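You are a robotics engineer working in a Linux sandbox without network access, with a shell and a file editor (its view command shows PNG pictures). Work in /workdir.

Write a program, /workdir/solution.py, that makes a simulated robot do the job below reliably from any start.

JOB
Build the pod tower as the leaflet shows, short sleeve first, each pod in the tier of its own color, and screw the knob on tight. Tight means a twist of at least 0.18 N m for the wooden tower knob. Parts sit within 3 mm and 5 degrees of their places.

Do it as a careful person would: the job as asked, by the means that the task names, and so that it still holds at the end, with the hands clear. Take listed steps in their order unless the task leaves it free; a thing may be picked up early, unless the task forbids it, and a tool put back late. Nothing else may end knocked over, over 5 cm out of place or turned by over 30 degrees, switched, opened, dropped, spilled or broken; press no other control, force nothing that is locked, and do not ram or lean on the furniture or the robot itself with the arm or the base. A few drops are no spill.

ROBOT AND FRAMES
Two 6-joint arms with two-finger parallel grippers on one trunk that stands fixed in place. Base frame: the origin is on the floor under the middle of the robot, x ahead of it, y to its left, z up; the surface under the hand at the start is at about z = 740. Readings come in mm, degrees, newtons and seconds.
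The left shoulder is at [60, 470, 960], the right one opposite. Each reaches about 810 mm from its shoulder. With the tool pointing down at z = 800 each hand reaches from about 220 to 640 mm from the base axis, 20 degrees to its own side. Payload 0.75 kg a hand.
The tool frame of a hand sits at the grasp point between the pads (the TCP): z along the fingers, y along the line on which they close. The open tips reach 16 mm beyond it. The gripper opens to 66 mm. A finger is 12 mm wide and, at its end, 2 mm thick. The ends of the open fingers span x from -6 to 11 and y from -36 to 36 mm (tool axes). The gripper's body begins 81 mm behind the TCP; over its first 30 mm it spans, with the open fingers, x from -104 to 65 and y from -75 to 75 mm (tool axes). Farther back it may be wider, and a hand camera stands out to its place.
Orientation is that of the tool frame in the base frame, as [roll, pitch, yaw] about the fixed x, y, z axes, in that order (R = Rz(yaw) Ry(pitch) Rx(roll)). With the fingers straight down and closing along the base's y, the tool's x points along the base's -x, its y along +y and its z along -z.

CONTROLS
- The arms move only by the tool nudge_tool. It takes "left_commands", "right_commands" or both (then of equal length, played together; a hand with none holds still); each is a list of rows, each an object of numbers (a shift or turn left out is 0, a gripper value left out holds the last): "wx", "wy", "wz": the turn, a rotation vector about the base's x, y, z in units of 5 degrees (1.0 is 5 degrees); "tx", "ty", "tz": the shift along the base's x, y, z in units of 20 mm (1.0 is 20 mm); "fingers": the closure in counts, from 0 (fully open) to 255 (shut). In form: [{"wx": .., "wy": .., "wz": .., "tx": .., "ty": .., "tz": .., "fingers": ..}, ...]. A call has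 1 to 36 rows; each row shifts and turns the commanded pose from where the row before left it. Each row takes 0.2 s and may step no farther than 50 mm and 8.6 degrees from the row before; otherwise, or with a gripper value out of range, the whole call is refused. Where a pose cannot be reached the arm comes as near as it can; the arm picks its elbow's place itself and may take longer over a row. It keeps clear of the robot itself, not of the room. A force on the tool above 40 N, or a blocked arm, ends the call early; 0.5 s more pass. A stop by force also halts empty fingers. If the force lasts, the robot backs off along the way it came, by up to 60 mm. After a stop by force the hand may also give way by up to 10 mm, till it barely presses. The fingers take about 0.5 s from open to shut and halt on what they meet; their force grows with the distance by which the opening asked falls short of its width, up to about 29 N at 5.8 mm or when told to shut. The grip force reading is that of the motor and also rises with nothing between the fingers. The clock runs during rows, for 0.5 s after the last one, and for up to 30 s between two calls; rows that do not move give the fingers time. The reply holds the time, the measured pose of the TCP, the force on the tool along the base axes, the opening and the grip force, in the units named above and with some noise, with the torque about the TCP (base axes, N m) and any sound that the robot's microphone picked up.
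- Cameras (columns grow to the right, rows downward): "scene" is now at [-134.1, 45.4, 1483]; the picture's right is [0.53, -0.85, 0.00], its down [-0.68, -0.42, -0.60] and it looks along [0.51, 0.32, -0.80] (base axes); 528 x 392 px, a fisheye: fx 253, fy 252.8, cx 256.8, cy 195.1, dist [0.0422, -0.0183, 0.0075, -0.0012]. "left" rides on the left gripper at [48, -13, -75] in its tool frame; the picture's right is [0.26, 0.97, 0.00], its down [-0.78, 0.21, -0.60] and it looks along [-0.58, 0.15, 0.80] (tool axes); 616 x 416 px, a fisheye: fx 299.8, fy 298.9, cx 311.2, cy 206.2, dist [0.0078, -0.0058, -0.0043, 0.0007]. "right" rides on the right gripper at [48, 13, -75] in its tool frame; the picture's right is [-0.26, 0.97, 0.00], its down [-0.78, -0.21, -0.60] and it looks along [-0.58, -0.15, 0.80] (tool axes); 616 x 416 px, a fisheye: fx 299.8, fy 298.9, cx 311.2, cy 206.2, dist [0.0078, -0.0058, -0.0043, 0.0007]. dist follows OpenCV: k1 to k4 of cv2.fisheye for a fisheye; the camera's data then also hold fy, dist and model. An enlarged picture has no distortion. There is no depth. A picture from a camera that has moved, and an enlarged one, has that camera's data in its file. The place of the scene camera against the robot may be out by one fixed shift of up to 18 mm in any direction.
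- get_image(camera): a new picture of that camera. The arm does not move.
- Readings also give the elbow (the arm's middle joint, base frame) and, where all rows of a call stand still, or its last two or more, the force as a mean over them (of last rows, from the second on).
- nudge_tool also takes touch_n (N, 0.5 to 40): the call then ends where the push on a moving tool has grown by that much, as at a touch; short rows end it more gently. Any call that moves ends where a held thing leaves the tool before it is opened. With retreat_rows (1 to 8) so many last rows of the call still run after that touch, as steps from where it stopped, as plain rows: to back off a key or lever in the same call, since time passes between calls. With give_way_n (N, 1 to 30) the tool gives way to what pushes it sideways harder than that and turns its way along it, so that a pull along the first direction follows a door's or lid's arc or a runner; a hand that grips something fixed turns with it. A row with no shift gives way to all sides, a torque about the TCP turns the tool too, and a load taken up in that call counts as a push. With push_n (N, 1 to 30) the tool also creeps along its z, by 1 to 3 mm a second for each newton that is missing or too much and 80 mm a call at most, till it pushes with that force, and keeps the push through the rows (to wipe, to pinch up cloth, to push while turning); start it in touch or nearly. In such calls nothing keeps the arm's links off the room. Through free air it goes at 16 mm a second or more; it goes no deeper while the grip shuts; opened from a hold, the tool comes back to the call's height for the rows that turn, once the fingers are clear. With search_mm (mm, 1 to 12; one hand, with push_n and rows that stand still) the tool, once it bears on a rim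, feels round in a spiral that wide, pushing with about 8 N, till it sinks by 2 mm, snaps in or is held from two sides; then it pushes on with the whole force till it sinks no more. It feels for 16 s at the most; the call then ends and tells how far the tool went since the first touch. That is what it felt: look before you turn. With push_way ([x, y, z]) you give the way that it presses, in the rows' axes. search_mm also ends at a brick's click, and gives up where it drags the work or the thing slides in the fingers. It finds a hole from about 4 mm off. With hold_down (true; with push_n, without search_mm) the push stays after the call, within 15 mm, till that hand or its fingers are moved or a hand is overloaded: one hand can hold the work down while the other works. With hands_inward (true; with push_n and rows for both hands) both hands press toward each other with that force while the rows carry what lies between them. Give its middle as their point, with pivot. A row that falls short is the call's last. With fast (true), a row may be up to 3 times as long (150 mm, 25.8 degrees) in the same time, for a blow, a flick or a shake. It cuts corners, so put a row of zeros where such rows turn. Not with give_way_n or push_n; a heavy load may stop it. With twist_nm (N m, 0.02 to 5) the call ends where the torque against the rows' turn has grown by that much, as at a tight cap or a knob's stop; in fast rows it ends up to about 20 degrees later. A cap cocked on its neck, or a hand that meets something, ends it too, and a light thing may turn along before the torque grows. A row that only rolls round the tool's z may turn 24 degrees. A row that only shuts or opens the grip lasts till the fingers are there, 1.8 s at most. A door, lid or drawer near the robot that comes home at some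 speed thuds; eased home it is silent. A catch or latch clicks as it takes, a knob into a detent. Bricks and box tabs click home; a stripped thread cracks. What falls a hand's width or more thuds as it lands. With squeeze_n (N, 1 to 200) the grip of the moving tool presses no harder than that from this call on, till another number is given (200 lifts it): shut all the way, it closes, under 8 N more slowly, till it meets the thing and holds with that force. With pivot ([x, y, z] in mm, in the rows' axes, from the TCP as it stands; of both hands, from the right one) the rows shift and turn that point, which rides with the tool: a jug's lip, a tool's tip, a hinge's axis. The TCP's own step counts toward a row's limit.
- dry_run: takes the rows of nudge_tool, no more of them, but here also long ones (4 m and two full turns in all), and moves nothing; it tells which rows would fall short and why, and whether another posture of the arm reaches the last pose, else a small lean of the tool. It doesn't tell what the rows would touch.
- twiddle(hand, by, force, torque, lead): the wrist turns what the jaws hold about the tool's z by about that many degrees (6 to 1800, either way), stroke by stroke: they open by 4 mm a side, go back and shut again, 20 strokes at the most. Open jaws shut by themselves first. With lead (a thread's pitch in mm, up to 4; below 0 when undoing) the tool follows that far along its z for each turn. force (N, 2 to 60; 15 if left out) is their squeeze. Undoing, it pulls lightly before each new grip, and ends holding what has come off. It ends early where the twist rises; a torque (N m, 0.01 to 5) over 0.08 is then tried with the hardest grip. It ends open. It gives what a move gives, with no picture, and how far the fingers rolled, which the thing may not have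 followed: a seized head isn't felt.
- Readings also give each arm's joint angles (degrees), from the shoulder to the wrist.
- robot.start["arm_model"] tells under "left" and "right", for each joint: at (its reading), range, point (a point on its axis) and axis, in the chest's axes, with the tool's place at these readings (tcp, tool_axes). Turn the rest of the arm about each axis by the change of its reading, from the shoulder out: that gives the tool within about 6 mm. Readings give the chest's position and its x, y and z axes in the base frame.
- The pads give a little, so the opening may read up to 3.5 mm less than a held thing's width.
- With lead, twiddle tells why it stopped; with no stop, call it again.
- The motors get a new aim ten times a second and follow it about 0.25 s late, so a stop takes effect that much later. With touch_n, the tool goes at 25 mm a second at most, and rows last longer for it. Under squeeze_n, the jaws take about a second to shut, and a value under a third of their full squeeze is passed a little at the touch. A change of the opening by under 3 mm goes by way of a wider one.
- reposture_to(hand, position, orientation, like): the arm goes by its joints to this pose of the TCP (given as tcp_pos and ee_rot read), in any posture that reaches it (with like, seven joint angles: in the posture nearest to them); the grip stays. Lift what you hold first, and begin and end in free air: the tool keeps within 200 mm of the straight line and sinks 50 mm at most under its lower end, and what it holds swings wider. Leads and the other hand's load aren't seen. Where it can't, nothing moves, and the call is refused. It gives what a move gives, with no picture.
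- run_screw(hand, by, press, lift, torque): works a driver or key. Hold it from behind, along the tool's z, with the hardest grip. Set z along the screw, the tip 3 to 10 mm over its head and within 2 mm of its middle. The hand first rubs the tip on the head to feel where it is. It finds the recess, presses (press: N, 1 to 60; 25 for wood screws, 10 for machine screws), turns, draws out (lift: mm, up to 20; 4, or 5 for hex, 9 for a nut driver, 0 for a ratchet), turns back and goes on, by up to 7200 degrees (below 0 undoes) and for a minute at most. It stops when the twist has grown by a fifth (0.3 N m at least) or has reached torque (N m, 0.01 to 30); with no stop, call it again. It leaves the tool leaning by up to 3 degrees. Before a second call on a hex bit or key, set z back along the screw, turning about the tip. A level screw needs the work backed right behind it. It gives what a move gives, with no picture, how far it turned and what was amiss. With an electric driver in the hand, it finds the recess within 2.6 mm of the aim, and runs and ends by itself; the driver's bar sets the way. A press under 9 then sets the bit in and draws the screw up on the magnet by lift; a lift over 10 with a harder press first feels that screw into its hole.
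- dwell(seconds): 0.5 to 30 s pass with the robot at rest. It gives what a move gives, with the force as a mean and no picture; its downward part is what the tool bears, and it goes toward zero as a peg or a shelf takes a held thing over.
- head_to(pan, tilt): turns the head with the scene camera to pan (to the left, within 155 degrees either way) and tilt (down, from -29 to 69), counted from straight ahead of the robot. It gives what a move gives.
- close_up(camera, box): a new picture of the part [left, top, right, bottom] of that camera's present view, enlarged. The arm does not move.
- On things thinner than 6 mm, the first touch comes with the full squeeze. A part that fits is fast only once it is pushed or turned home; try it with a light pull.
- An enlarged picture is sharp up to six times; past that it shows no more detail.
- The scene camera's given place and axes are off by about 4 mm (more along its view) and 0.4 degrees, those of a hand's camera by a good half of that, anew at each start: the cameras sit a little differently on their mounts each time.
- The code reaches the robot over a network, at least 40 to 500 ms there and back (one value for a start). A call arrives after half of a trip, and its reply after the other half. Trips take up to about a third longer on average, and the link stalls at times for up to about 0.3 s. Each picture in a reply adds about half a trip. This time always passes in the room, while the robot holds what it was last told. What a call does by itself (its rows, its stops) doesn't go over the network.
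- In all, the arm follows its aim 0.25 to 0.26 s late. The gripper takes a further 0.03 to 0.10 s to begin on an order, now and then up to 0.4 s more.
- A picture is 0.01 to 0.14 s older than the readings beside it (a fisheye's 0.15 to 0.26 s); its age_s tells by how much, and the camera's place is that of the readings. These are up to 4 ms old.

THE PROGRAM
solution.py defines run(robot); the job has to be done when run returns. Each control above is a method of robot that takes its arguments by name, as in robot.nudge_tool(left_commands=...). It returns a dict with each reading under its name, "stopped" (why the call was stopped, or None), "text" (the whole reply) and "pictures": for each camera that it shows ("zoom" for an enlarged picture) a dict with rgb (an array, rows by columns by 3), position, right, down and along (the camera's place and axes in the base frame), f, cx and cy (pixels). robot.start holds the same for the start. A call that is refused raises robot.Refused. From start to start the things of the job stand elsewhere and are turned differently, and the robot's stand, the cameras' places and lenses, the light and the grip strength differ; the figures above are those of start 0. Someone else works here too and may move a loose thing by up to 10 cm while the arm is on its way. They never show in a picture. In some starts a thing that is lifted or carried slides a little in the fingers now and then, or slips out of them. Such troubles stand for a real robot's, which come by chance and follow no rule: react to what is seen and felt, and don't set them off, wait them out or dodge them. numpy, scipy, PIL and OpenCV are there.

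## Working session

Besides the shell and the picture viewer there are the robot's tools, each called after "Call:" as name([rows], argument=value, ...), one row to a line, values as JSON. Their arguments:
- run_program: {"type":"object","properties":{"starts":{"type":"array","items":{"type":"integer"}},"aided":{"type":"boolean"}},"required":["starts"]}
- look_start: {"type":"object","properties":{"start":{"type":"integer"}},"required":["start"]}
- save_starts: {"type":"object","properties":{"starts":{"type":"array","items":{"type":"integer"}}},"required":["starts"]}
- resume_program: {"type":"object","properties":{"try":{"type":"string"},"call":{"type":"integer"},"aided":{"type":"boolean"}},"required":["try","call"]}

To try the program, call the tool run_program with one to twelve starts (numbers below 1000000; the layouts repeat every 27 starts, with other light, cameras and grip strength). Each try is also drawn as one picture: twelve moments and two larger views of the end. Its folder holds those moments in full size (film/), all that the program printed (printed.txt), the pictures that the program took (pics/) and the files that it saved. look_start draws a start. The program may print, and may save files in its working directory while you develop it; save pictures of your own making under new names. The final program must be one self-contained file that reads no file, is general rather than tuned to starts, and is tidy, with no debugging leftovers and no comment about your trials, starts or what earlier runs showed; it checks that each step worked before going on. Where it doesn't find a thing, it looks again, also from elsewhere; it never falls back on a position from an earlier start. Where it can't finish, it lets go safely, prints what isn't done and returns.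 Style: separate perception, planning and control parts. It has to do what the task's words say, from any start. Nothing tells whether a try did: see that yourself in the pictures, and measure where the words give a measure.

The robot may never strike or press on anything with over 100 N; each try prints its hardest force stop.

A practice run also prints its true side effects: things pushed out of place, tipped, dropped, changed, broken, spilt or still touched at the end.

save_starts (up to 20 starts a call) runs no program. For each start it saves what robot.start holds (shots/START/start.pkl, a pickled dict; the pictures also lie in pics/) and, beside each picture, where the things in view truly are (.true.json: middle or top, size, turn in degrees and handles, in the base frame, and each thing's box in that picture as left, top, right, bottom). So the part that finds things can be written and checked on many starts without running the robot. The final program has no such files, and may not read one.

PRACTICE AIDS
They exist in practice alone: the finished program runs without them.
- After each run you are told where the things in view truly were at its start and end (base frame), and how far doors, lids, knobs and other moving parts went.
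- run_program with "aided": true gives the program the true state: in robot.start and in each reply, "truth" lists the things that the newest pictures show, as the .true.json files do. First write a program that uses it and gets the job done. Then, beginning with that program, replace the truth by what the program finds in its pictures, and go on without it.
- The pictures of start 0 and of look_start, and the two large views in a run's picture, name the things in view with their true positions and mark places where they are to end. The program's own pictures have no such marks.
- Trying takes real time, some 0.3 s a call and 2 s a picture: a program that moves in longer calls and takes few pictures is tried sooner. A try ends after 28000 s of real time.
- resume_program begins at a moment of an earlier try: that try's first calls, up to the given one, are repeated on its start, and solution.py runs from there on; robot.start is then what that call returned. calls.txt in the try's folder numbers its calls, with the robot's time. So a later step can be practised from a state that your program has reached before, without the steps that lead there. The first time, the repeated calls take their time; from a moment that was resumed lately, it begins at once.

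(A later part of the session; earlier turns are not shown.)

```bash
mkdir -p /workdir/dev/src; cd /workdir/dev/src; cat > 00_head.py <<'E'
"""Builds the pod tower: short sleeve, red tier, red pods, long sleeve, green tier,
green pods, ferrule and knob, on the post of the foot.

Lengths are in mm and angles in degrees, in the robot's base frame, unless noted.
"""
import copy
import itertools

import cv2
import numpy as np
from scipy.optimize import least_squares, linear_sum_assignment
from scipy.spatial.transform import Rotation

E
cat > 10_geometry.py <<'E'

# ======================================================================================
# Geometry: poses, cameras and the arms' kinematics
# ======================================================================================

HANDS = ("left", "right")
SIDE = {"left": 1.0, "right": -1.0}
SHOULDER = {hand: np.array([60.0, 470.0 * SIDE[hand], 960.0]) for hand in HANDS}
UPPER_ARM = np.array([59.6, 0.0, 300.0])
FOREARM = 300.0
WRIST_TO_TCP = 199.7
FLANGE_TO_TOOL = np.array([[0.0, 0, 1], [0, 1, 0], [-1, 0, 0]])
TOOL_DOWN = np.diag([-1.0, 1, -1])
TABLE = 740.0
UP = np.array([0.0, 0, 1])


def rx(degrees):
    c, s = np.cos(np.radians(degrees)), np.sin(np.radians(degrees))
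    return np.array([[1, 0, 0], [0, c, -s], [0, s, c]])


def ry(degrees):
    c, s = np.cos(np.radians(degrees)), np.sin(np.radians(degrees))
    return np.array([[c, 0, s], [0, 1, 0], [-s, 0, c]])


def rz(degrees):
    c, s = np.cos(np.radians(degrees)), np.sin(np.radians(degrees))
    return np.array([[c, -s, 0], [s, c, 0], [0, 0, 1]])


def turn(vector):
    """The rotation matrix of a rotation vector in degrees."""
    return cv2.Rodrigues(np.radians(np.asarray(vector, float)))[0]


def turn_of(matrix):
    """The rotation vector, in degrees, of a rotation matrix."""
    return Rotation.from_matrix(matrix).as_rotvec(degrees=True)


def norm(v):
    return np.linalg.norm(v, axis=-1)


def unit(v):
    return v / (norm(v)[..., None] + 1e-12)


def heading(v):
    return np.degrees(np.arctan2(v[1], v[0]))


def angle_between(a, b):
    return np.degrees(np.arccos(np.clip(unit(a) @ unit(b), -1, 1)))


def wrap(angle, period=360.0):
    return (angle + period / 2) % period - period / 2


def ring(radius, z=0.0, count=32):
    a = np.linspace(0, 2 * np.pi, count, endpoint=False)
    return np.stack([radius * np.cos(a), radius * np.sin(a), np.full(count, float(z))], 1)


class Pose:
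    """A rigid placement: position p and axes R (as columns)."""

    def __init__(self, p=(0, 0, 0), R=None):
        self.p = np.array(p, float)
        self.R = np.eye(3) if R is None else np.array(R, float)

    def __matmul__(self, other):
        return Pose(self.p + self.R @ other.p, self.R @ other.R)

    def inv(self):
        return Pose(-self.R.T @ self.p, self.R.T)

    def to_world(self, points):
        return np.asarray(points, float) @ self.R.T + self.p

    def to_local(self, points):
        return (np.asarray(points, float) - self.p) @ self.R

    def shifted(self, by):
        return Pose(self.p + by, self.R)

    def toward(self, other, share):
        return Pose(self.p + share * (other.p - self.p),
                    turn(share * turn_of(other.R @ self.R.T)) @ self.R)

    @property
    def yaw(self):
        return heading(self.R[:, 0])

    @property
    def lean(self):
        return angle_between(self.R[:, 2], UP)


def tool_axes(azimuth, tilt, roll=0.0):
    """Fingers down, then leaning their tips by tilt toward the azimuth."""
    return rz(azimuth) @ ry(-tilt) @ TOOL_DOWN @ rz(roll)


class Camera:
    """A picture with its lens and the pose from which it was taken."""

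    def __init__(self, picture):
        axes = np.array([picture["right"], picture["down"], picture["along"]], float).T
        u, _, v = np.linalg.svd(axes)
        self.told = self.pose = Pose(picture["position"], u @ v)
        self.focal = np.array([picture["f"], picture.get("fy", picture["f"])], float)
        self.centre = np.array([picture["cx"], picture["cy"]], float)
        self.dist = picture.get("dist")
        self.rgb = picture["rgb"]
        self.size = np.array(self.rgb.shape[1::-1])

    def at(self, pose):
        moved = copy.copy(self)
        moved.pose = pose
        return moved

    def _spread(self, angle):
        return 1 + sum(k * angle ** (2 * i + 2) for i, k in enumerate(self.dist))

    def pixel_of(self, local):
        if self.dist is None:
            flat = local[..., :2] / np.maximum(local[..., 2:], 1e-3)
        else:
            r = norm(local[..., :2]) + 1e-9
            angle = np.arctan2(r, local[..., 2])
            flat = local[..., :2] * (angle * self._spread(angle) / r)[..., None]
        return flat * self.focal + self.centre

    def project(self, points):
        return self.pixel_of(self.pose.to_local(points))

    def ray(self, pixels):
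        flat = (np.asarray(pixels, float) - self.centre) / self.focal
        if self.dist is not None:
            r = norm(flat) + 1e-9
            angle = r
            for _ in range(6):
                angle = r / self._spread(angle)
            local = np.concatenate([flat * (np.sin(angle) / r)[..., None], np.cos(angle)[..., None]], -1)
        else:
            local = unit(np.concatenate([flat, np.ones_like(flat[..., :1])], -1))
        return local @ self.pose.R.T

    def on_level(self, pixels, z):
        ray = self.ray(pixels)
        return self.pose.p + ray * ((z - self.pose.p[2]) / ray[..., 2])[..., None]

    def shows(self, pixels, margin=0):
        return np.all((pixels >= margin) & (pixels <= self.size - 1 - margin), axis=-1)


def arm_points(hand, q):
    """Elbow, wrist and tool pose of the nominal arm at six joint angles."""
    s = -SIDE[hand]
    R = rz(s * q[0]) @ ry(q[1])
    elbow = SHOULDER[hand] + R @ UPPER_ARM
    R = R @ ry(q[2] - 90)
    wrist = elbow + FOREARM * R[:, 0]
    R = R @ rx(s * q[3]) @ ry(q[4]) @ rx(s * q[5])
    return elbow, wrist, Pose(wrist + WRIST_TO_TCP * R[:, 0], R @ FLANGE_TO_TOOL)


def forward(hand, q):
    return arm_points(hand, q)[2]


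def inverse(hand, tool):
    """Joint angles of the nominal arm, elbow up and wrist bent down; None out of reach."""
    s = -SIDE[hand]
    wrist = tool.p - WRIST_TO_TCP * tool.R[:, 2] - SHOULDER[hand]
    out, span, upper = np.hypot(wrist[0], wrist[1]), norm(wrist), norm(UPPER_ARM)
    if not 100 < span < upper + FOREARM:
        return None
    slope = np.arctan2(out, wrist[2])
    first = slope - np.arccos((span ** 2 + upper ** 2 - FOREARM ** 2) / (2 * span * upper))
    second = slope + np.arccos((span ** 2 + FOREARM ** 2 - upper ** 2) / (2 * span * FOREARM))
    shoulder = np.degrees(first - np.arctan2(UPPER_ARM[0], UPPER_ARM[2]))
    azimuth, second = heading(wrist), np.degrees(second)
    m = (rz(azimuth) @ ry(second - 90)).T @ tool.R @ FLANGE_TO_TOOL.T
    bend = np.degrees([np.arctan2(m[1, 0], -m[2, 0]), np.arccos(np.clip(m[0, 0], -1, 1)),
                       np.arctan2(m[0, 1], m[0, 2])])
    return np.array([s * azimuth, shoulder, second - shoulder, s * bend[0], bend[1], s * bend[2]])


HAND_CAMERA = {
    "left": Pose([48.0, -12.46, -75.45], turn(np.degrees([-0.5444, -0.4187, 1.2652]))),
    "right": Pose([48.0, 12.46, -75.45], turn(np.degrees([-0.4482, -0.5833, 1.7599]))),
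}


class ArmModel:
    """Where a hand and its camera truly are, given the joint readings."""

    # Spread of the joints' zeros, the base's shift and lean, the camera's shift and turn.
    SPREAD = np.array([2, 1, 1, 4, 3, 4] + [5, 5, 4] + [0.4, 0.4] + [3, 3, 3] + [0.3, 0.3, 0.3])

    def __init__(self, hand, errors=None):
        errors = np.zeros(len(self.SPREAD)) if errors is None else np.asarray(errors, float)
        self.hand = hand
        self.zeros = errors[:6]
        lean = turn([errors[9], errors[10], 0])
        self.base = Pose(SHOULDER[hand] + errors[6:9] - lean @ SHOULDER[hand], lean)
        mount = HAND_CAMERA[hand]
        self.mount = Pose(mount.p + errors[11:14], turn(errors[14:17]) @ mount.R)

    def tool(self, q):
        return self.base @ forward(self.hand, q + self.zeros)

    def joints(self, tool):
        q = inverse(self.hand, self.base.inv() @ tool)
        return None if q is None else q - self.zeros

    def joints_of(self, camera):
        """The joint readings at which a picture of the hand's camera was taken."""
        return inverse(self.hand, camera.told @ HAND_CAMERA[self.hand].inv())

    def locate(self, camera):
        return camera.at(self.tool(self.joints_of(camera)) @ self.mount)

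E
cat > 60_arm.py <<'E'

# ======================================================================================
# Control: moving the soft arms
# ======================================================================================

JOINT_PLAY = np.array([0.16, 0.62, 0.42, 0.16, 0.15, 0.24])  # lag of a moving joint behind its aim
FULL_OPENING = 66.0


class Arm:
    """Drives one arm along joint paths, making up for the lag that friction causes."""

    def __init__(self, robot, hand):
        self.robot, self.hand = robot, hand
        self.model = ArmModel(hand)
        self.slack = np.zeros(6)
        self.note(robot.start)

    def note(self, reply):
        self.reply = reply
        axes = Rotation.from_euler("xyz", reply[self.hand + "_ee_rot"], degrees=True).as_matrix()
        told = np.delete(reply[self.hand + "_joint angles"], 2)
        solved = inverse(self.hand, Pose(reply[self.hand + "_tcp_pos"], axes))
        self.q = solved if solved is not None and abs(solved - told).max() < 1 else told
        self.opening = reply[self.hand + "_grip_width"]

    @property
    def tool(self):
        return self.model.tool(self.q)

    def sag(self, q):
        """How far the joints' aims lie above the readings under the arm's own weight."""
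        elbow, wrist, tool = arm_points(self.hand, q)
        out = rz(-SIDE[self.hand] * q[0])[:, 0]
        lever = lambda point, joint: (point - joint) @ out / 1000
        hand = wrist + 0.4 * (tool.p - wrist)
        return np.array([0, -2.6 * lever(wrist, SHOULDER[self.hand]), -1.5 * lever(hand, elbow),
                         0, -6.0 * lever(hand, wrist), 0])

    def rows_along(self, path, rest):
        """Rows that take the readings through the path, and the change of aim that they make."""
        first = self.q + self.sag(self.q) + self.slack
        before, slack, pose, rows = self.q, self.slack, forward(self.hand, first), []
        for q in path:
            slack = np.where(abs(q - before) > 0.02, JOINT_PLAY * np.sign(q - before), slack)
            aim = q + self.sag(q) + slack
            ahead = forward(self.hand, aim)
            shift, spin = ahead.p - pose.p, turn_of(ahead.R @ pose.R.T)
            parts = int(max(norm(shift) / 48, norm(spin) / 8.2)) + 1
            row = dict(zip(("tx", "ty", "tz", "wx", "wy", "wz"),
                           (np.r_[shift / 20, spin / 5] / parts).tolist()))
            rows += [dict(row) for _ in range(parts)]
            before, pose = np.where(abs(q - before) > 0.02, q, before), ahead
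        return rows + [{"tx": 0.0} for _ in range(rest)], aim

    def follow(self, path, rest=0, loaded=False, **options):
        """Runs along a joint path; tells whether it got through without a stop."""
        rows, aim = self.rows_along(path, rest)
        for start in range(0, len(rows), 36):
            reply = self.robot.nudge_tool(**{self.hand + "_commands": rows[start:start + 36]}, **options)
            self.note(reply)
            if reply["stopped"] or any("out of reach" in key for key in reply):
                self.slack = np.zeros(6)
                return False
        self.slack = aim - self.q - self.sag(self.q)
        if not loaded:
            self.slack = np.clip(self.slack, -JOINT_PLAY, JOINT_PLAY)
        return True

    def swing(self, q, speed=200.0):
        """Goes to the joint angles along a straight line in joint space."""
        poses = [forward(self.hand, self.q + s * (q - self.q)) for s in np.linspace(0, 1, 7)]
        length = sum(norm(b.p - a.p) for a, b in zip(poses, poses[1:]))
        seconds = max(length / speed, abs(q - self.q).max() / (0.18 * speed))
        return self.follow([self.q + s * (q - self.q) for s in eased(seconds)])

    def line(self, goal, speed=80.0, **options):
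        """Takes the tool along a straight line to a true pose."""
        start = self.tool
        seconds = max(norm(goal.p - start.p) / speed, norm(turn_of(goal.R @ start.R.T)) / (0.25 * speed))
        path = [self.model.joints(start.toward(goal, s)) for s in eased(seconds)]
        return all(q is not None for q in path) and self.follow(path, **options)

    def miss(self, goal, point=(0, 0, 0)):
        """Distance of a point of the tool from its place at the goal, and the turn that is left."""
        tool = self.tool
        return norm(goal.to_world(point) - tool.to_world(point)), norm(turn_of(goal.R @ tool.R.T))

    def settle(self, goal, tolerance=0.6, point=(0, 0, 0), tries=8):
        """Corrects the pose in small steps until the readings put the tool at the goal."""
        q = self.model.joints(goal)
        for _ in range(tries if q is not None else 0):
            distance, angle = self.miss(goal, point)
            if distance < tolerance and angle < max(0.4, 0.5 * tolerance):
                return True
            step = q - self.q
            step[abs(step) < 0.04] = 0
            self.follow([self.q + step], rest=1)
        return False

    def fingers(self, opening, rows=1, **options):
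        count = float(np.clip(255 * (1 - opening / FULL_OPENING), 0, 255))
        self.note(self.robot.nudge_tool(**{self.hand + "_commands": [{"fingers": count}] * rows}, **options))


def eased(seconds):
    """Shares of the way at the end of each row, for a soft start and stop."""
    count = max(1, int(np.ceil(seconds / 0.2)))
    if count < 3:
        return np.arange(1, count + 1) / count
    steps = np.r_[0.3, 0.7, np.ones(count - 1), 0.7, 0.3, 0.1]
    return np.cumsum(steps) / steps.sum()

E
cd ..; cat > x1.py <<'E'
import pickle
np.set_printoptions(precision=2,suppress=True,linewidth=200)
CAL={'left':[0.99,-0.43,0.36,-3,0.89,-0.39, 5.07,-2.98,-0.35,0.18,0.23,1.05,0.36,-2.98,-0.17,-0.16,0],
     'right':[-0.4,-0.19,-0.16,1.44,0.99,-3.73,2.44,-0.6,-0.33,-0.01,0.38,-2.84,0.24,4.33,0.07,0.08,-0.06]}
def run(robot):
    A={h:Arm(robot,h) for h in HANDS}
    for h in HANDS: A[h].model=ArmModel(h,CAL[h])
    A['right'].swing(A['right'].model.joints(Pose([300,-520,1060],TOOL_DOWN)))
    a=A['left']; rng=np.random.default_rng(0)
    for k in range(8):
        p=np.array([rng.uniform(330,430),rng.uniform(100,300),rng.uniform(930,960)])
        g=Pose(p,tool_axes(heading(p-SHOULDER['left'])+rng.uniform(-30,30),rng.uniform(0,20)))
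        a.swing(a.model.joints(g)); print('swing',a.tool.p-g.p,a.q-a.model.joints(g),a.slack)
        for i in range(6):
            if a.settle(g,0.4,tries=1): break
            print('   ',a.tool.p-g.p,a.q-a.model.joints(g),a.slack)
        for i in range(5):
            g=g.shifted([0,0,-(6 if i<2 else 15)]); a.line(g,25); print('  down',a.tool.p-g.p,a.q-a.model.joints(g),a.slack,a.reply['left_ft_force'])
E
cat src/00* src/10* src/60* x1.py > ../solution.py
```

```text
(no output)
```

Call:
run_program(starts=[22], aided=true)

```text
start 22: the program ran to its end; ended at 134 s after 94 calls; force stops 0; side effects: none; picture: runs/009_start22/film.png
truly, at the start (base frame, mm): pod tower foot middle [549.0, 51.0, 824.0], turned 78.0 degrees; short spacer sleeve middle [288.0, 333.0, 754.0], turned 109.0 degrees; red tower tier middle [549.0, 231.0, 752.0], turned -90.0 degrees; dark roast pod middle [370.0, 460.0, 762.0], turned -122.0 degrees; dark roast pod middle [296.0, 25.0, 762.0], turned 87.0 degrees; dark roast pod middle [410.0, -199.0, 762.0], turned 163.0 degrees; dark roast pod middle [423.0, 340.0, 762.0], turned 176.0 degrees; long spacer sleeve middle [390.0, 130.0, 767.0], turned 108.0 degrees; green tower tier middle [569.0, -173.0, 752.0], turned -167.0 degrees; decaf pod middle [439.0, -107.0, 762.0], turned 122.0 degrees; decaf pod middle [295.0, 153.0, 762.0], turned -168.0 degrees; decaf pod middle [357.0, 239.0, 762.0], turned -116.0 degrees; decaf pod middle [311.0, -143.0, 762.0], turned -65.0 degrees; brass ferrule middle [357.0, 75.0, 746.0], turned 13.0 degrees; wooden tower knob middle [433.0, 24.0, 757.0], turned -70.0 degrees; leaflet middle [768.0, 4.0, 873.0], turned -86.0 degrees
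truly, at the end (base frame, mm): pod tower foot middle [549.0, 51.0, 824.0], turned 78.0 degrees; short spacer sleeve middle [288.0, 333.0, 754.0], turned 109.0 degrees; red tower tier middle [549.0, 231.0, 752.0], turned -90.0 degrees; dark roast pod middle [370.0, 460.0, 762.0], turned -122.0 degrees; dark roast pod middle [296.0, 25.0, 762.0], turned 87.0 degrees; dark roast pod middle [410.0, -199.0, 762.0], turned 163.0 degrees; dark roast pod middle [423.0, 340.0, 762.0], turned 176.0 degrees; long spacer sleeve middle [390.0, 130.0, 767.0], turned 108.0 degrees; green tower tier middle [569.0, -173.0, 752.0], turned -167.0 degrees; decaf pod middle [439.0, -107.0, 762.0], turned 122.0 degrees; decaf pod middle [295.0, 153.0, 762.0], turned -168.0 degrees; decaf pod middle [357.0, 239.0, 762.0], turned -116.0 degrees; decaf pod middle [311.0, -143.0, 762.0], turned -65.0 degrees; brass ferrule middle [357.0, 75.0, 746.0], turned 13.0 degrees; wooden tower knob middle [433.0, 24.0, 757.0], turned -70.0 degrees; whole shallot middle [322.0, -451.0, 755.0], turned -20.0 degrees
47 -0.22  0.04  0.49  0.26] [-0.12  0.16  0.42  0.12 -0.15 -0.24] [1.6, 0.0, 1.5]
  down [ 0.24  0.44 -4.08] [-0.1   0.69  0.02  0.02 -0.24 -0.11] [ 0.16 -0.07  0.4  -0.16  0.08  0.24] [0.6, -1.1, 1.3]
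swing [-0.34  0.42 -2.71] [-0.17  0.17  0.29  0.39 -0.33 -0.18] [ 0.16  0.45 -0.42 -0.16  0.15  0.24]
    [-0.74 -0.79 -1.52] [ 0.22  0.19  0.02 -0.2  -0.04  0.12] [-0.06 -0.62 -0.42  0.04  0.15  0.12]
    [-0.62 -0.68  0.07] [ 0.21  0.03 -0.06 -0.23  0.1   0.12] [-0.16 -0.62 -0.34  0.16  0.05 -0.24]
    [-0.12 -0.28 -0.13] [-0.11 -0.01  0.03  0.38 -0.09 -0.42] [-0.05 -0.58  0.39 -0.16 -0.06  0.18]
  down [ 0.51 -0.36  1.28] [-0.15 -0.12 -0.06  0.36 -0.08 -0.51] [ 0.16  0.62  0.42 -0.16 -0.07  0.24] [0.8, -0.3, 1.4]
  down [-0.39 -0.42  0.97] [ 0.11 -0.11 -0.04 -0.09  0.09 -0.05] [ 0.05  0.62  0.42 -0.07 -0.15  0.24] [1.2, 0.0, 1.1]
  down [-0.16  0.42 -0.84] [ 0.06  0.2  -0.17 -0.22  0.35  0.49] [-0.16  0.42  0.42  0.15 -0.15 -0.24] [0.8, -0.4, 1.1]
  down [ 0.39  0.38 -1.42] [ 0.01  0.18  0.02 -0.23 -0.11  0.33] [-0.16  0.44  0.4   0.16 -0.04 -0.24] [0.7, -0.6, 0.1]
  down [ 0.35 -0.01 -1.52] [-0.06  0.27 -0.11  0.08 -0.   -0.13] [-0.1   0.35  0.42  0.08 -0.15 -0.11] [0.7, -0.8, 1.4]
swing [ 1.15 -0.02 -3.01] [-0.12  0.39  0.08  0.   -0.38 -0.33] [ 0.16 -0.62 -0.42 -0.16  0.15  0.24]
    [-0.89  0.44  0.08] [ 0.02 -0.09  0.1   0.07  0.13  0.27] [ 0.14 -0.53 -0.42 -0.16  0.02 -0.03]
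    [ 0.47 -1.12  0.25] [ 0.07 -0.06  0.05 -0.01 -0.4   0.23] [ 0.09  0.62 -0.42 -0.15  0.15 -0.24]
    [-0.4   0.02  0.27] [ 0.02 -0.1   0.08  0.04 -0.03 -0.32] [-0.16  0.62 -0.42 -0.16  0.15  0.08]
    [-0.01  0.31  0.37] [-0.04 -0.09  0.04  0.02 -0.   -0.18] [-0.1   0.62 -0.42 -0.16  0.12  0.24]
    [0.1  0.31 0.38] [-0.03 -0.07  0.02 -0.02  0.01  0.15] [ 0.16  0.62 -0.42 -0.12  0.12  0.09]
    [-0.76  0.53  0.11] [ 0.07 -0.04  0.01 -0.09  0.25  0.09] [ 0.06  0.62 -0.41 -0.05 -0.13 -0.24]
  down [0.22 0.78 0.57] [-0.18 -0.02 -0.1   0.18  0.25 -0.43] [ 0.02  0.62  0.42 -0.02 -0.15  0.19] [0.3, -0.6, 1.4]
  down [-1.03  0.1  -0.39] [ 0.1  -0.14  0.28 -0.03 -0.18  0.49] [ 0.06  0.62  0.14 -0.13  0.03 -0.24] [-0.2, -0.5, 1.3]
  down [-0.56  0.23 -2.07] [-0.01  0.03  0.39  0.07 -0.47  0.11] [-0.15  0.59  0.03 -0.16  0.15 -0.24] [1.7, -0.8, 1.0]
  down [ 0.18  1.48 -2.19] [-0.15  0.26  0.07 -0.04  0.07 -0.19] [ 0.    0.36  0.35 -0.12 -0.15  0.24] [0.0, -0.7, 1.6]
  down [ 0.07  0.07 -1.97] [ 0.01  0.23  0.09 -0.08 -0.23  0.08] [ 0.15  0.39  0.32 -0.08  0.08  0.16] [1.2, -0.1, 1.1]
```

```bash
cd /workdir; cat $(ls -d runs/* | tail -1)/printed.txt
```

```text
swing [ 1.18 -1.42 -2.  ] [ 0.27  0.41 -0.22 -0.6  -0.32  0.48] [-0.11  0.21  0.42  0.16  0.15 -0.24]
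    [-0.51 -1.26 -2.3 ] [ 0.03  0.43 -0.17  0.37  0.1  -0.71] [-0.16 -0.62  0.42 -0.16  0.05  0.24]
    [-0.06 -0.27 -2.15] [ 0.06  0.33 -0.09 -0.08  0.05  0.54] [-0.16 -0.62  0.42 -0.08 -0.15 -0.24]
    [-0.39 -0.51  0.59] [ 0.07 -0.2   0.24  0.07 -0.36 -0.28] [-0.16 -0.42  0.18  0.09  0.15  0.04]
    [-0.29  0.41  0.68] [-0.06 -0.23  0.23  0.14 -0.17 -0.15] [-0.1   0.62 -0.42 -0.16  0.15  0.24]
    [0.3  0.05 0.94] [ 0.05  0.03 -0.27 -0.27  0.35  0.35] [ 0.11  0.59 -0.15  0.11 -0.15 -0.11]
    [ 0.65  0.32 -0.27] [-0.04  0.09 -0.1  -0.14  0.06 -0.14] [-0.12  0.53  0.42  0.16 -0.15 -0.1 ]
  down [ 0.28 -0.15  1.66] [ 0.09 -0.15 -0.12 -0.29  0.09  0.36] [ 0.07  0.62  0.42  0.16 -0.15 -0.24] [1.0, 0.1, 1.4]
  down [-0.87  0.4   0.38] [ 0.04 -0.15  0.12 -0.03  0.1  -0.02] [-0.16  0.62  0.3   0.16 -0.15 -0.22] [0.1, -0.7, 1.9]
  down [-0.54  0.77 -1.16] [-0.11 -0.03  0.31  0.28 -0.21 -0.53] [-0.05  0.62  0.11 -0.12  0.06  0.24] [0.6, -0.3, 1.3]
  down [-1.17  0.17 -2.37] [-0.09  0.18  0.24  0.56 -0.14 -0.73] [ 0.16  0.44  0.17 -0.16 -0.01  0.24] [0.7, -0.2, 0.9]
  down [-1.3  -0.14 -1.84] [ 0.08  0.15  0.15  0.16 -0.07  0.21] [ 0.08  0.47  0.27 -0.16 -0.08  0.03] [-0.1, 0.6, 0.5]
swing [-1.04  0.03 -2.76] [-0.14  0.12  0.37  0.6  -0.33 -0.42] [-0.02 -0.62  0.05 -0.16  0.15  0.24]
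    [-1.3   2.69 -1.04] [-0.1  -0.18  0.37 -0.25  0.21  0.28] [ 0.16 -0.44 -0.42  0.09 -0.06 -0.04]
    [-1.03  0.95  0.11] [ 0.   -0.25  0.32 -0.07 -0.07 -0.04] [ 0.16  0.62 -0.42  0.16 -0.08 -0.2 ]
    [ 0.47 -0.36  1.11] [ 0.04 -0.03 -0.17 -0.11  0.09  0.03] [ 0.12  0.62 -0.25  0.16  0.06 -0.24]
    [ 0.92 -0.48 -0.62] [-0.08  0.21 -0.15  0.18 -0.08 -0.19] [-0.08  0.38  0.42 -0.02 -0.07 -0.02]
    [ 0.48 -0.37 -0.75] [ 0.1   0.2  -0.12 -0.29  0.    0.59] [ 0.06 -0.62  0.42  0.13  0.14 -0.24]
    [-0.1   0.05  0.74] [ 0.11 -0.08 -0.04 -0.31  0.1   0.6 ] [-0.16 -0.54  0.42  0.16  0.05 -0.24]
  down [-0.63 -0.21  1.78] [-0.03 -0.16 -0.18  0.3   0.42 -0.44] [-0.13  0.62  0.42 -0.14 -0.15  0.2 ] [0.1, -0.1, 1.4]
  down [-0.09 -0.68 -1.3 ] [-0.05  0.15  0.07  0.38 -0.24 -0.58] [ 0.16  0.47  0.35 -0.16  0.09  0.24] [0.3, -0.1, 0.2]
  down [-0.45  0.25 -2.28] [ 0.1   0.11  0.34 -0.3  -0.45  0.32] [ 0.06  0.51  0.08  0.14  0.15 -0.08] [1.0, -1.3, 1.4]
  down [ 0.01  0.69 -2.04] [-0.04  0.18  0.17 -0.13 -0.23 -0.21] [-0.12  0.44  0.25  0.16  0.08 -0.03] [-0.2, -1.0, 1.3]
  down [-1.31  0.05 -1.19] [ 0.1   0.02  0.2  -0.03 -0.03  0.33] [ 0.06  0.6   0.22  0.16 -0.12 -0.09] [0.2, 0.0, 1.9]
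swing [-0.8   0.35 -0.24] [ 0.14 -0.34  0.61 -0.25 -0.59  0.24] [ 0.02  0.62 -0.42  0.16  0.15 -0.24]
    [-0.43 -0.32 -0.5 ] [-0.03  0.08 -0.02  0.26  0.06 -0.39] [-0.13  0.54 -0.4  -0.1   0.09  0.15]
    [ 0.6  -1.12  2.29] [-0.04  0.13 -0.63  0.22  0.49 -0.1 ] [-0.12 -0.62  0.21 -0.16 -0.15  0.24]
    [ 1.32 -1.27  0.96] [ 0.12  0.11 -0.34 -0.33 -0.12  0.16] [ 0.04 -0.62  0.42  0.16 -0.03  0.08]
    [-0.41 -0.13 -1.74] [ 0.09  0.04  0.26 -0.11 -0.3  -0.05] [-0.16 -0.62  0.16  0.16  0.15 -0.19]
    [-0.2   1.4  -0.76] [-0.12  0.01  0.09  0.05  0.23  0.2 ] [-0.04 -0.62 -0.42  0.11 -0.08  0.04]
    [-0.68  0.91 -0.35] [-0.03 -0.01  0.04 -0.    0.28  0.03] [ 0.16 -0.6  -0.42 -0.16 -0.15 -0.24]
  down [-0.4  -0.48  1.33] [ 0.07 -0.22  0.14  0.01 -0.19  0.08] [ 0.09  0.62  0.28  0.15  0.05 -0.24] [0.4, -0.9, 0.0]
  down [-0.14  0.47 -0.26] [-0.05 -0.22  0.45  0.09 -0.47 -0.46] [-0.11  0.62 -0.03  0.07  0.15  0.22] [0.9, -0.5, 1.9]
  down [-0.66 -0.4  -3.25] [ 0.07  0.39 -0.03  0.03  0.02  0.05] [ 0.09  0.24  0.42  0.13 -0.15  0.19] [0.9, -0.2, 1.3]
  down [ 0.07 -0.73 -2.63] [-0.03  0.49 -0.3   0.24  0.19 -0.44] [-0.13  0.13  0.42 -0.08 -0.15  0.2 ] [-0.4, 0.5, 1.4]
  down [-1.22 -0.33 -4.19] [ 0.16  0.58 -0.22 -0.16  0.32  0.34] [-0.    0.04  0.42  0.08 -0.15 -0.13] [0.2, -0.5, 1.1]
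swing [-0.38  0.5  -6.58] [-0.15  0.56  0.72  0.26 -1.03 -0.03] [-0.01 -0.62 -0.3  -0.16  0.15  0.24]
    [-3.76  3.27 -3.74] [-0.2  -0.04  0.73  0.17  0.26 -0.05] [ 0.16 -0.59 -0.42 -0.16 -0.12  0.24]
    [-1.07 -0.2  -0.12] [ 0.3   0.02 -0.03 -0.36  0.26  0.06] [-0.14 -0.62 -0.39  0.16 -0.15  0.18]
    [-0.59 -0.01  0.65] [ 0.19 -0.09 -0.04 -0.27  0.2  -0.2 ] [-0.16 -0.51 -0.38  0.16 -0.15 -0.04]
    [ 1.16 -0.01 -0.34] [-0.19 -0.08  0.21  0.18 -0.61 -0.07] [ 0.03  0.62  0.21 -0.02  0.15  0.24]
    [ 0.27  0.76 -1.42] [ 0.02  0.21  0.02 -0.31  0.    0.43] [ 0.14  0.41 -0.42  0.15  0.14 -0.19]
    [-0.17 -0.14  0.3 ] [-0.   -0.08  0.04  0.08 -0.04 -0.1 ] [ 0.16 -0.54 -0.42  0.08  0.15 -0.14]
  down [-0.32 -0.42 -1.42] [ 0.19  0.2   0.04 -0.22 -0.09  0.2 ] [-0.03  0.42  0.38  0.06 -0.06  0.04] [0.3, 0.0, 0.4]
  down [-0.3   0.12 -0.69] [ 0.09  0.16 -0.07 -0.18  0.18 -0.05] [-0.16  0.46  0.42  0.16 -0.15 -0.19] [0.3, -0.9, 0.5]
  down [-0.3   0.27 -1.46] [-0.08  0.24  0.    0.15  0.07 -0.16] [-0.08  0.38  0.42  0.01 -0.15 -0.08] [0.1, 0.3, 1.7]
  down [-0.06  0.16 -0.91] [-0.06  0.    0.22  0.12 -0.35 -0.06] [ 0.16  0.62  0.2  -0.16  0.15 -0.02] [0.9, 0.1, 2.1]
  down [-0.71  0.1  -1.13] [-0.    0.    0.26  0.14 -0.3  -0.34] [ 0.16  0.61  0.15 -0.16  0.15  0.1 ] [0.4, -0.1, 0.8]
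swing [-1.08 -0.88 -1.3 ] [ 0.23  0.06  0.18 -0.12 -0.29  0.11] [-0.07  0.56 -0.42 -0.04  0.15  0.13]
    [-0.17 -0.04 -1.1 ] [ 0.    0.25 -0.18  0.06  0.28 -0.29] [-0.16 -0.62 -0.24  0.1  -0.14  0.05]
    [0.65 0.42 1.71] [ 0.01 -0.16 -0.1  -0.28  0.14  0.27] [-0.16 -0.46  0.42  0.12 -0.15 -0.03]
    [0.48 0.42 0.45] [-0.12 -0.19  0.21  0.08 -0.29 -0.05] [-0.03  0.62  0.21  0.08  0.15 -0.19]
    [-0.38  0.75 -0.22] [-0.03 -0.06  0.1   0.03  0.09  0.08] [ 0.16  0.62 -0.42 -0.16  0.06  0.16]
    [-0.4  -0.16  0.06] [ 0.02 -0.06  0.07  0.08 -0.07 -0.29] [ 0.1   0.62 -0.42 -0.16 -0.08  0.05]
    [ 0.69 -1.39 -0.71] [ 0.05  0.29 -0.26 -0.05 -0.07 -0.2 ] [ 0.07  0.33 -0.16 -0.11  0.15  0.24]
  down [ 1.12 -0.46 -0.07] [ 0.04  0.12 -0.13 -0.31 -0.11  0.47] [-0.16  0.5   0.42  0.16 -0.04 -0.23] [1.1, -1.6, 1.6]
  down [1.03 0.31 0.72] [-0.08 -0.   -0.13 -0.13  0.09  0.31] [-0.08  0.62  0.42  0.16 -0.15 -0.24] [0.7, -0.2, 2.7]
  down [-1.07  0.56 -1.48] [ 0.01 -0.11  0.47  0.15 -0.43 -0.17] [ 0.15  0.62 -0.05  0.01  0.15 -0.07] [-0.3, 0.0, 0.6]
  down [-1.48  0.25 -1.61] [ 0.05  0.18  0.01  0.25  0.25 -0.29] [ 0.1   0.44  0.41 -0.16 -0.15  0.24] [0.0, -0.9, 1.0]
  down [ 0.93  0.43 -1.17] [-0.17  0.28 -0.2   0.11  0.19 -0.03] [ 0.01  0.35  0.42 -0.16 -0.15  0.24] [-0.2, -0.2, -0.4]
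swing [ 1.05  2.54 -2.39] [-0.42  0.02  0.5  -0.1  -0.69 -0.22] [ 0.16 -0.62 -0.08 -0.06  0.15  0.24]
    [-2.63  2.2  -2.9 ] [ 0.02  0.08  0.39 -0.23  0.38  0.63] [ 0.14 -0.62 -0.42  0.16 -0.15 -0.24]
    [0.03 0.15 1.4 ] [-0.05 -0.06 -0.24  0.07  0.39 -0.14] [ 0.16 -0.56 -0.18  0.09 -0.15 -0.1 ]
    [ 0.28 -0.32 -0.62] [-0.02 -0.01  0.17  0.08 -0.38 -0.14] [ 0.16  0.62  0.25 -0.16  0.15  0.24]
    [ 0.1  0.1 -0.8] [-0.03  0.05  0.11  0.   -0.19  0.4 ] [ 0.16  0.56 -0.42 -0.16  0.15 -0.16]
    [-0.03 -0.38  1.53] [ 0.2  -0.17 -0.1  -0.31  0.12  0.21] [-0.07 -0.45 -0.32  0.15  0.03 -0.24]
    [0.02 0.01 0.99] [ 0.   -0.18  0.02 -0.01 -0.04 -0.16] [-0.16  0.62  0.4   0.16 -0.11 -0.08]
  down [ 1.02  0.1  -1.37] [-0.12  0.36 -0.15  0.05 -0.03  0.15] [-0.04  0.26  0.42 -0.16 -0.12  0.09] [0.2, 0.6, 1.9]
  down [-0.2  -0.37 -1.41] [ 0.17  0.26 -0.02 -0.21  0.03  0.05] [-0.01  0.36  0.42  0.05 -0.15 -0.24] [0.8, 0.1, 1.2]
  down [-0.2  -0.54 -2.17] [ 0.17  0.39 -0.03 -0.18 -0.03  0.7 ] [-0.16  0.23  0.42  0.16 -0.13 -0.24] [0.7, 0.4, 1.2]
  down [-0.5   0.54 -2.02] [-0.04  0.47 -0.22  0.04  0.49  0.26] [-0.12  0.16  0.42  0.12 -0.15 -0.24] [1.6, 0.0, 1.5]
  down [ 0.24  0.44 -4.08] [-0.1   0.69  0.02  0.02 -0.24 -0.11] [ 0.16 -0.07  0.4  -0.16  0.08  0.24] [0.6, -1.1, 1.3]
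swing [-0.34  0.42 -2.71] [-0.17  0.17  0.29  0.39 -0.33 -0.18] [ 0.16  0.45 -0.42 -0.16  0.15  0.24]
    [-0.74 -0.79 -1.52] [ 0.22  0.19  0.02 -0.2  -0.04  0.12] [-0.06 -0.62 -0.42  0.04  0.15  0.12]
    [-0.62 -0.68  0.07] [ 0.21  0.03 -0.06 -0.23  0.1   0.12] [-0.16 -0.62 -0.34  0.16  0.05 -0.24]
    [-0.12 -0.28 -0.13] [-0.11 -0.01  0.03  0.38 -0.09 -0.42] [-0.05 -0.58  0.39 -0.16 -0.06  0.18]
  down [ 0.51 -0.36  1.28] [-0.15 -0.12 -0.06  0.36 -0.08 -0.51] [ 0.16  0.62  0.42 -0.16 -0.07  0.24] [0.8, -0.3, 1.4]
  down [-0.39 -0.42  0.97] [ 0.11 -0.11 -0.04 -0.09  0.09 -0.05] [ 0.05  0.62  0.42 -0.07 -0.15  0.24] [1.2, 0.0, 1.1]
  down [-0.16  0.42 -0.84] [ 0.06  0.2  -0.17 -0.22  0.35  0.49] [-0.16  0.42  0.42  0.15 -0.15 -0.24] [0.8, -0.4, 1.1]
  down [ 0.39  0.38 -1.42] [ 0.01  0.18  0.02 -0.23 -0.11  0.33] [-0.16  0.44  0.4   0.16 -0.04 -0.24] [0.7, -0.6, 0.1]
  down [ 0.35 -0.01 -1.52] [-0.06  0.27 -0.11  0.08 -0.   -0.13] [-0.1   0.35  0.42  0.08 -0.15 -0.11] [0.7, -0.8, 1.4]
swing [ 1.15 -0.02 -3.01] [-0.12  0.39  0.08  0.   -0.38 -0.33] [ 0.16 -0.62 -0.42 -0.16  0.15  0.24]
    [-0.89  0.44  0.08] [ 0.02 -0.09  0.1   0.07  0.13  0.27] [ 0.14 -0.53 -0.42 -0.16  0.02 -0.03]
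    [ 0.47 -1.12  0.25] [ 0.07 -0.06  0.05 -0.01 -0.4   0.23] [ 0.09  0.62 -0.42 -0.15  0.15 -0.24]
    [-0.4   0.02  0.27] [ 0.02 -0.1   0.08  0.04 -0.03 -0.32] [-0.16  0.62 -0.42 -0.16  0.15  0.08]
    [-0.01  0.31  0.37] [-0.04 -0.09  0.04  0.02 -0.   -0.18] [-0.1   0.62 -0.42 -0.16  0.12  0.24]
    [0.1  0.31 0.38] [-0.03 -0.07  0.02 -0.02  0.01  0.15] [ 0.16  0.62 -0.42 -0.12  0.12  0.09]
    [-0.76  0.53  0.11] [ 0.07 -0.04  0.01 -0.09  0.25  0.09] [ 0.06  0.62 -0.41 -0.05 -0.13 -0.24]
  down [0.22 0.78 0.57] [-0.18 -0.02 -0.1   0.18  0.25 -0.43] [ 0.02  0.62  0.42 -0.02 -0.15  0.19] [0.3, -0.6, 1.4]
  down [-1.03  0.1  -0.39] [ 0.1  -0.14  0.28 -0.03 -0.18  0.49] [ 0.06  0.62  0.14 -0.13  0.03 -0.24] [-0.2, -0.5, 1.3]
  down [-0.56  0.23 -2.07] [-0.01  0.03  0.39  0.07 -0.47  0.11] [-0.15  0.59  0.03 -0.16  0.15 -0.24] [1.7, -0.8, 1.0]
  down [ 0.18  1.48 -2.19] [-0.15  0.26  0.07 -0.04  0.07 -0.19] [ 0.    0.36  0.35 -0.12 -0.15  0.24] [0.0, -0.7, 1.6]
  down [ 0.07  0.07 -1.97] [ 0.01  0.23  0.09 -0.08 -0.23  0.08] [ 0.15  0.39  0.32 -0.08  0.08  0.16] [1.2, -0.1, 1.1]
```

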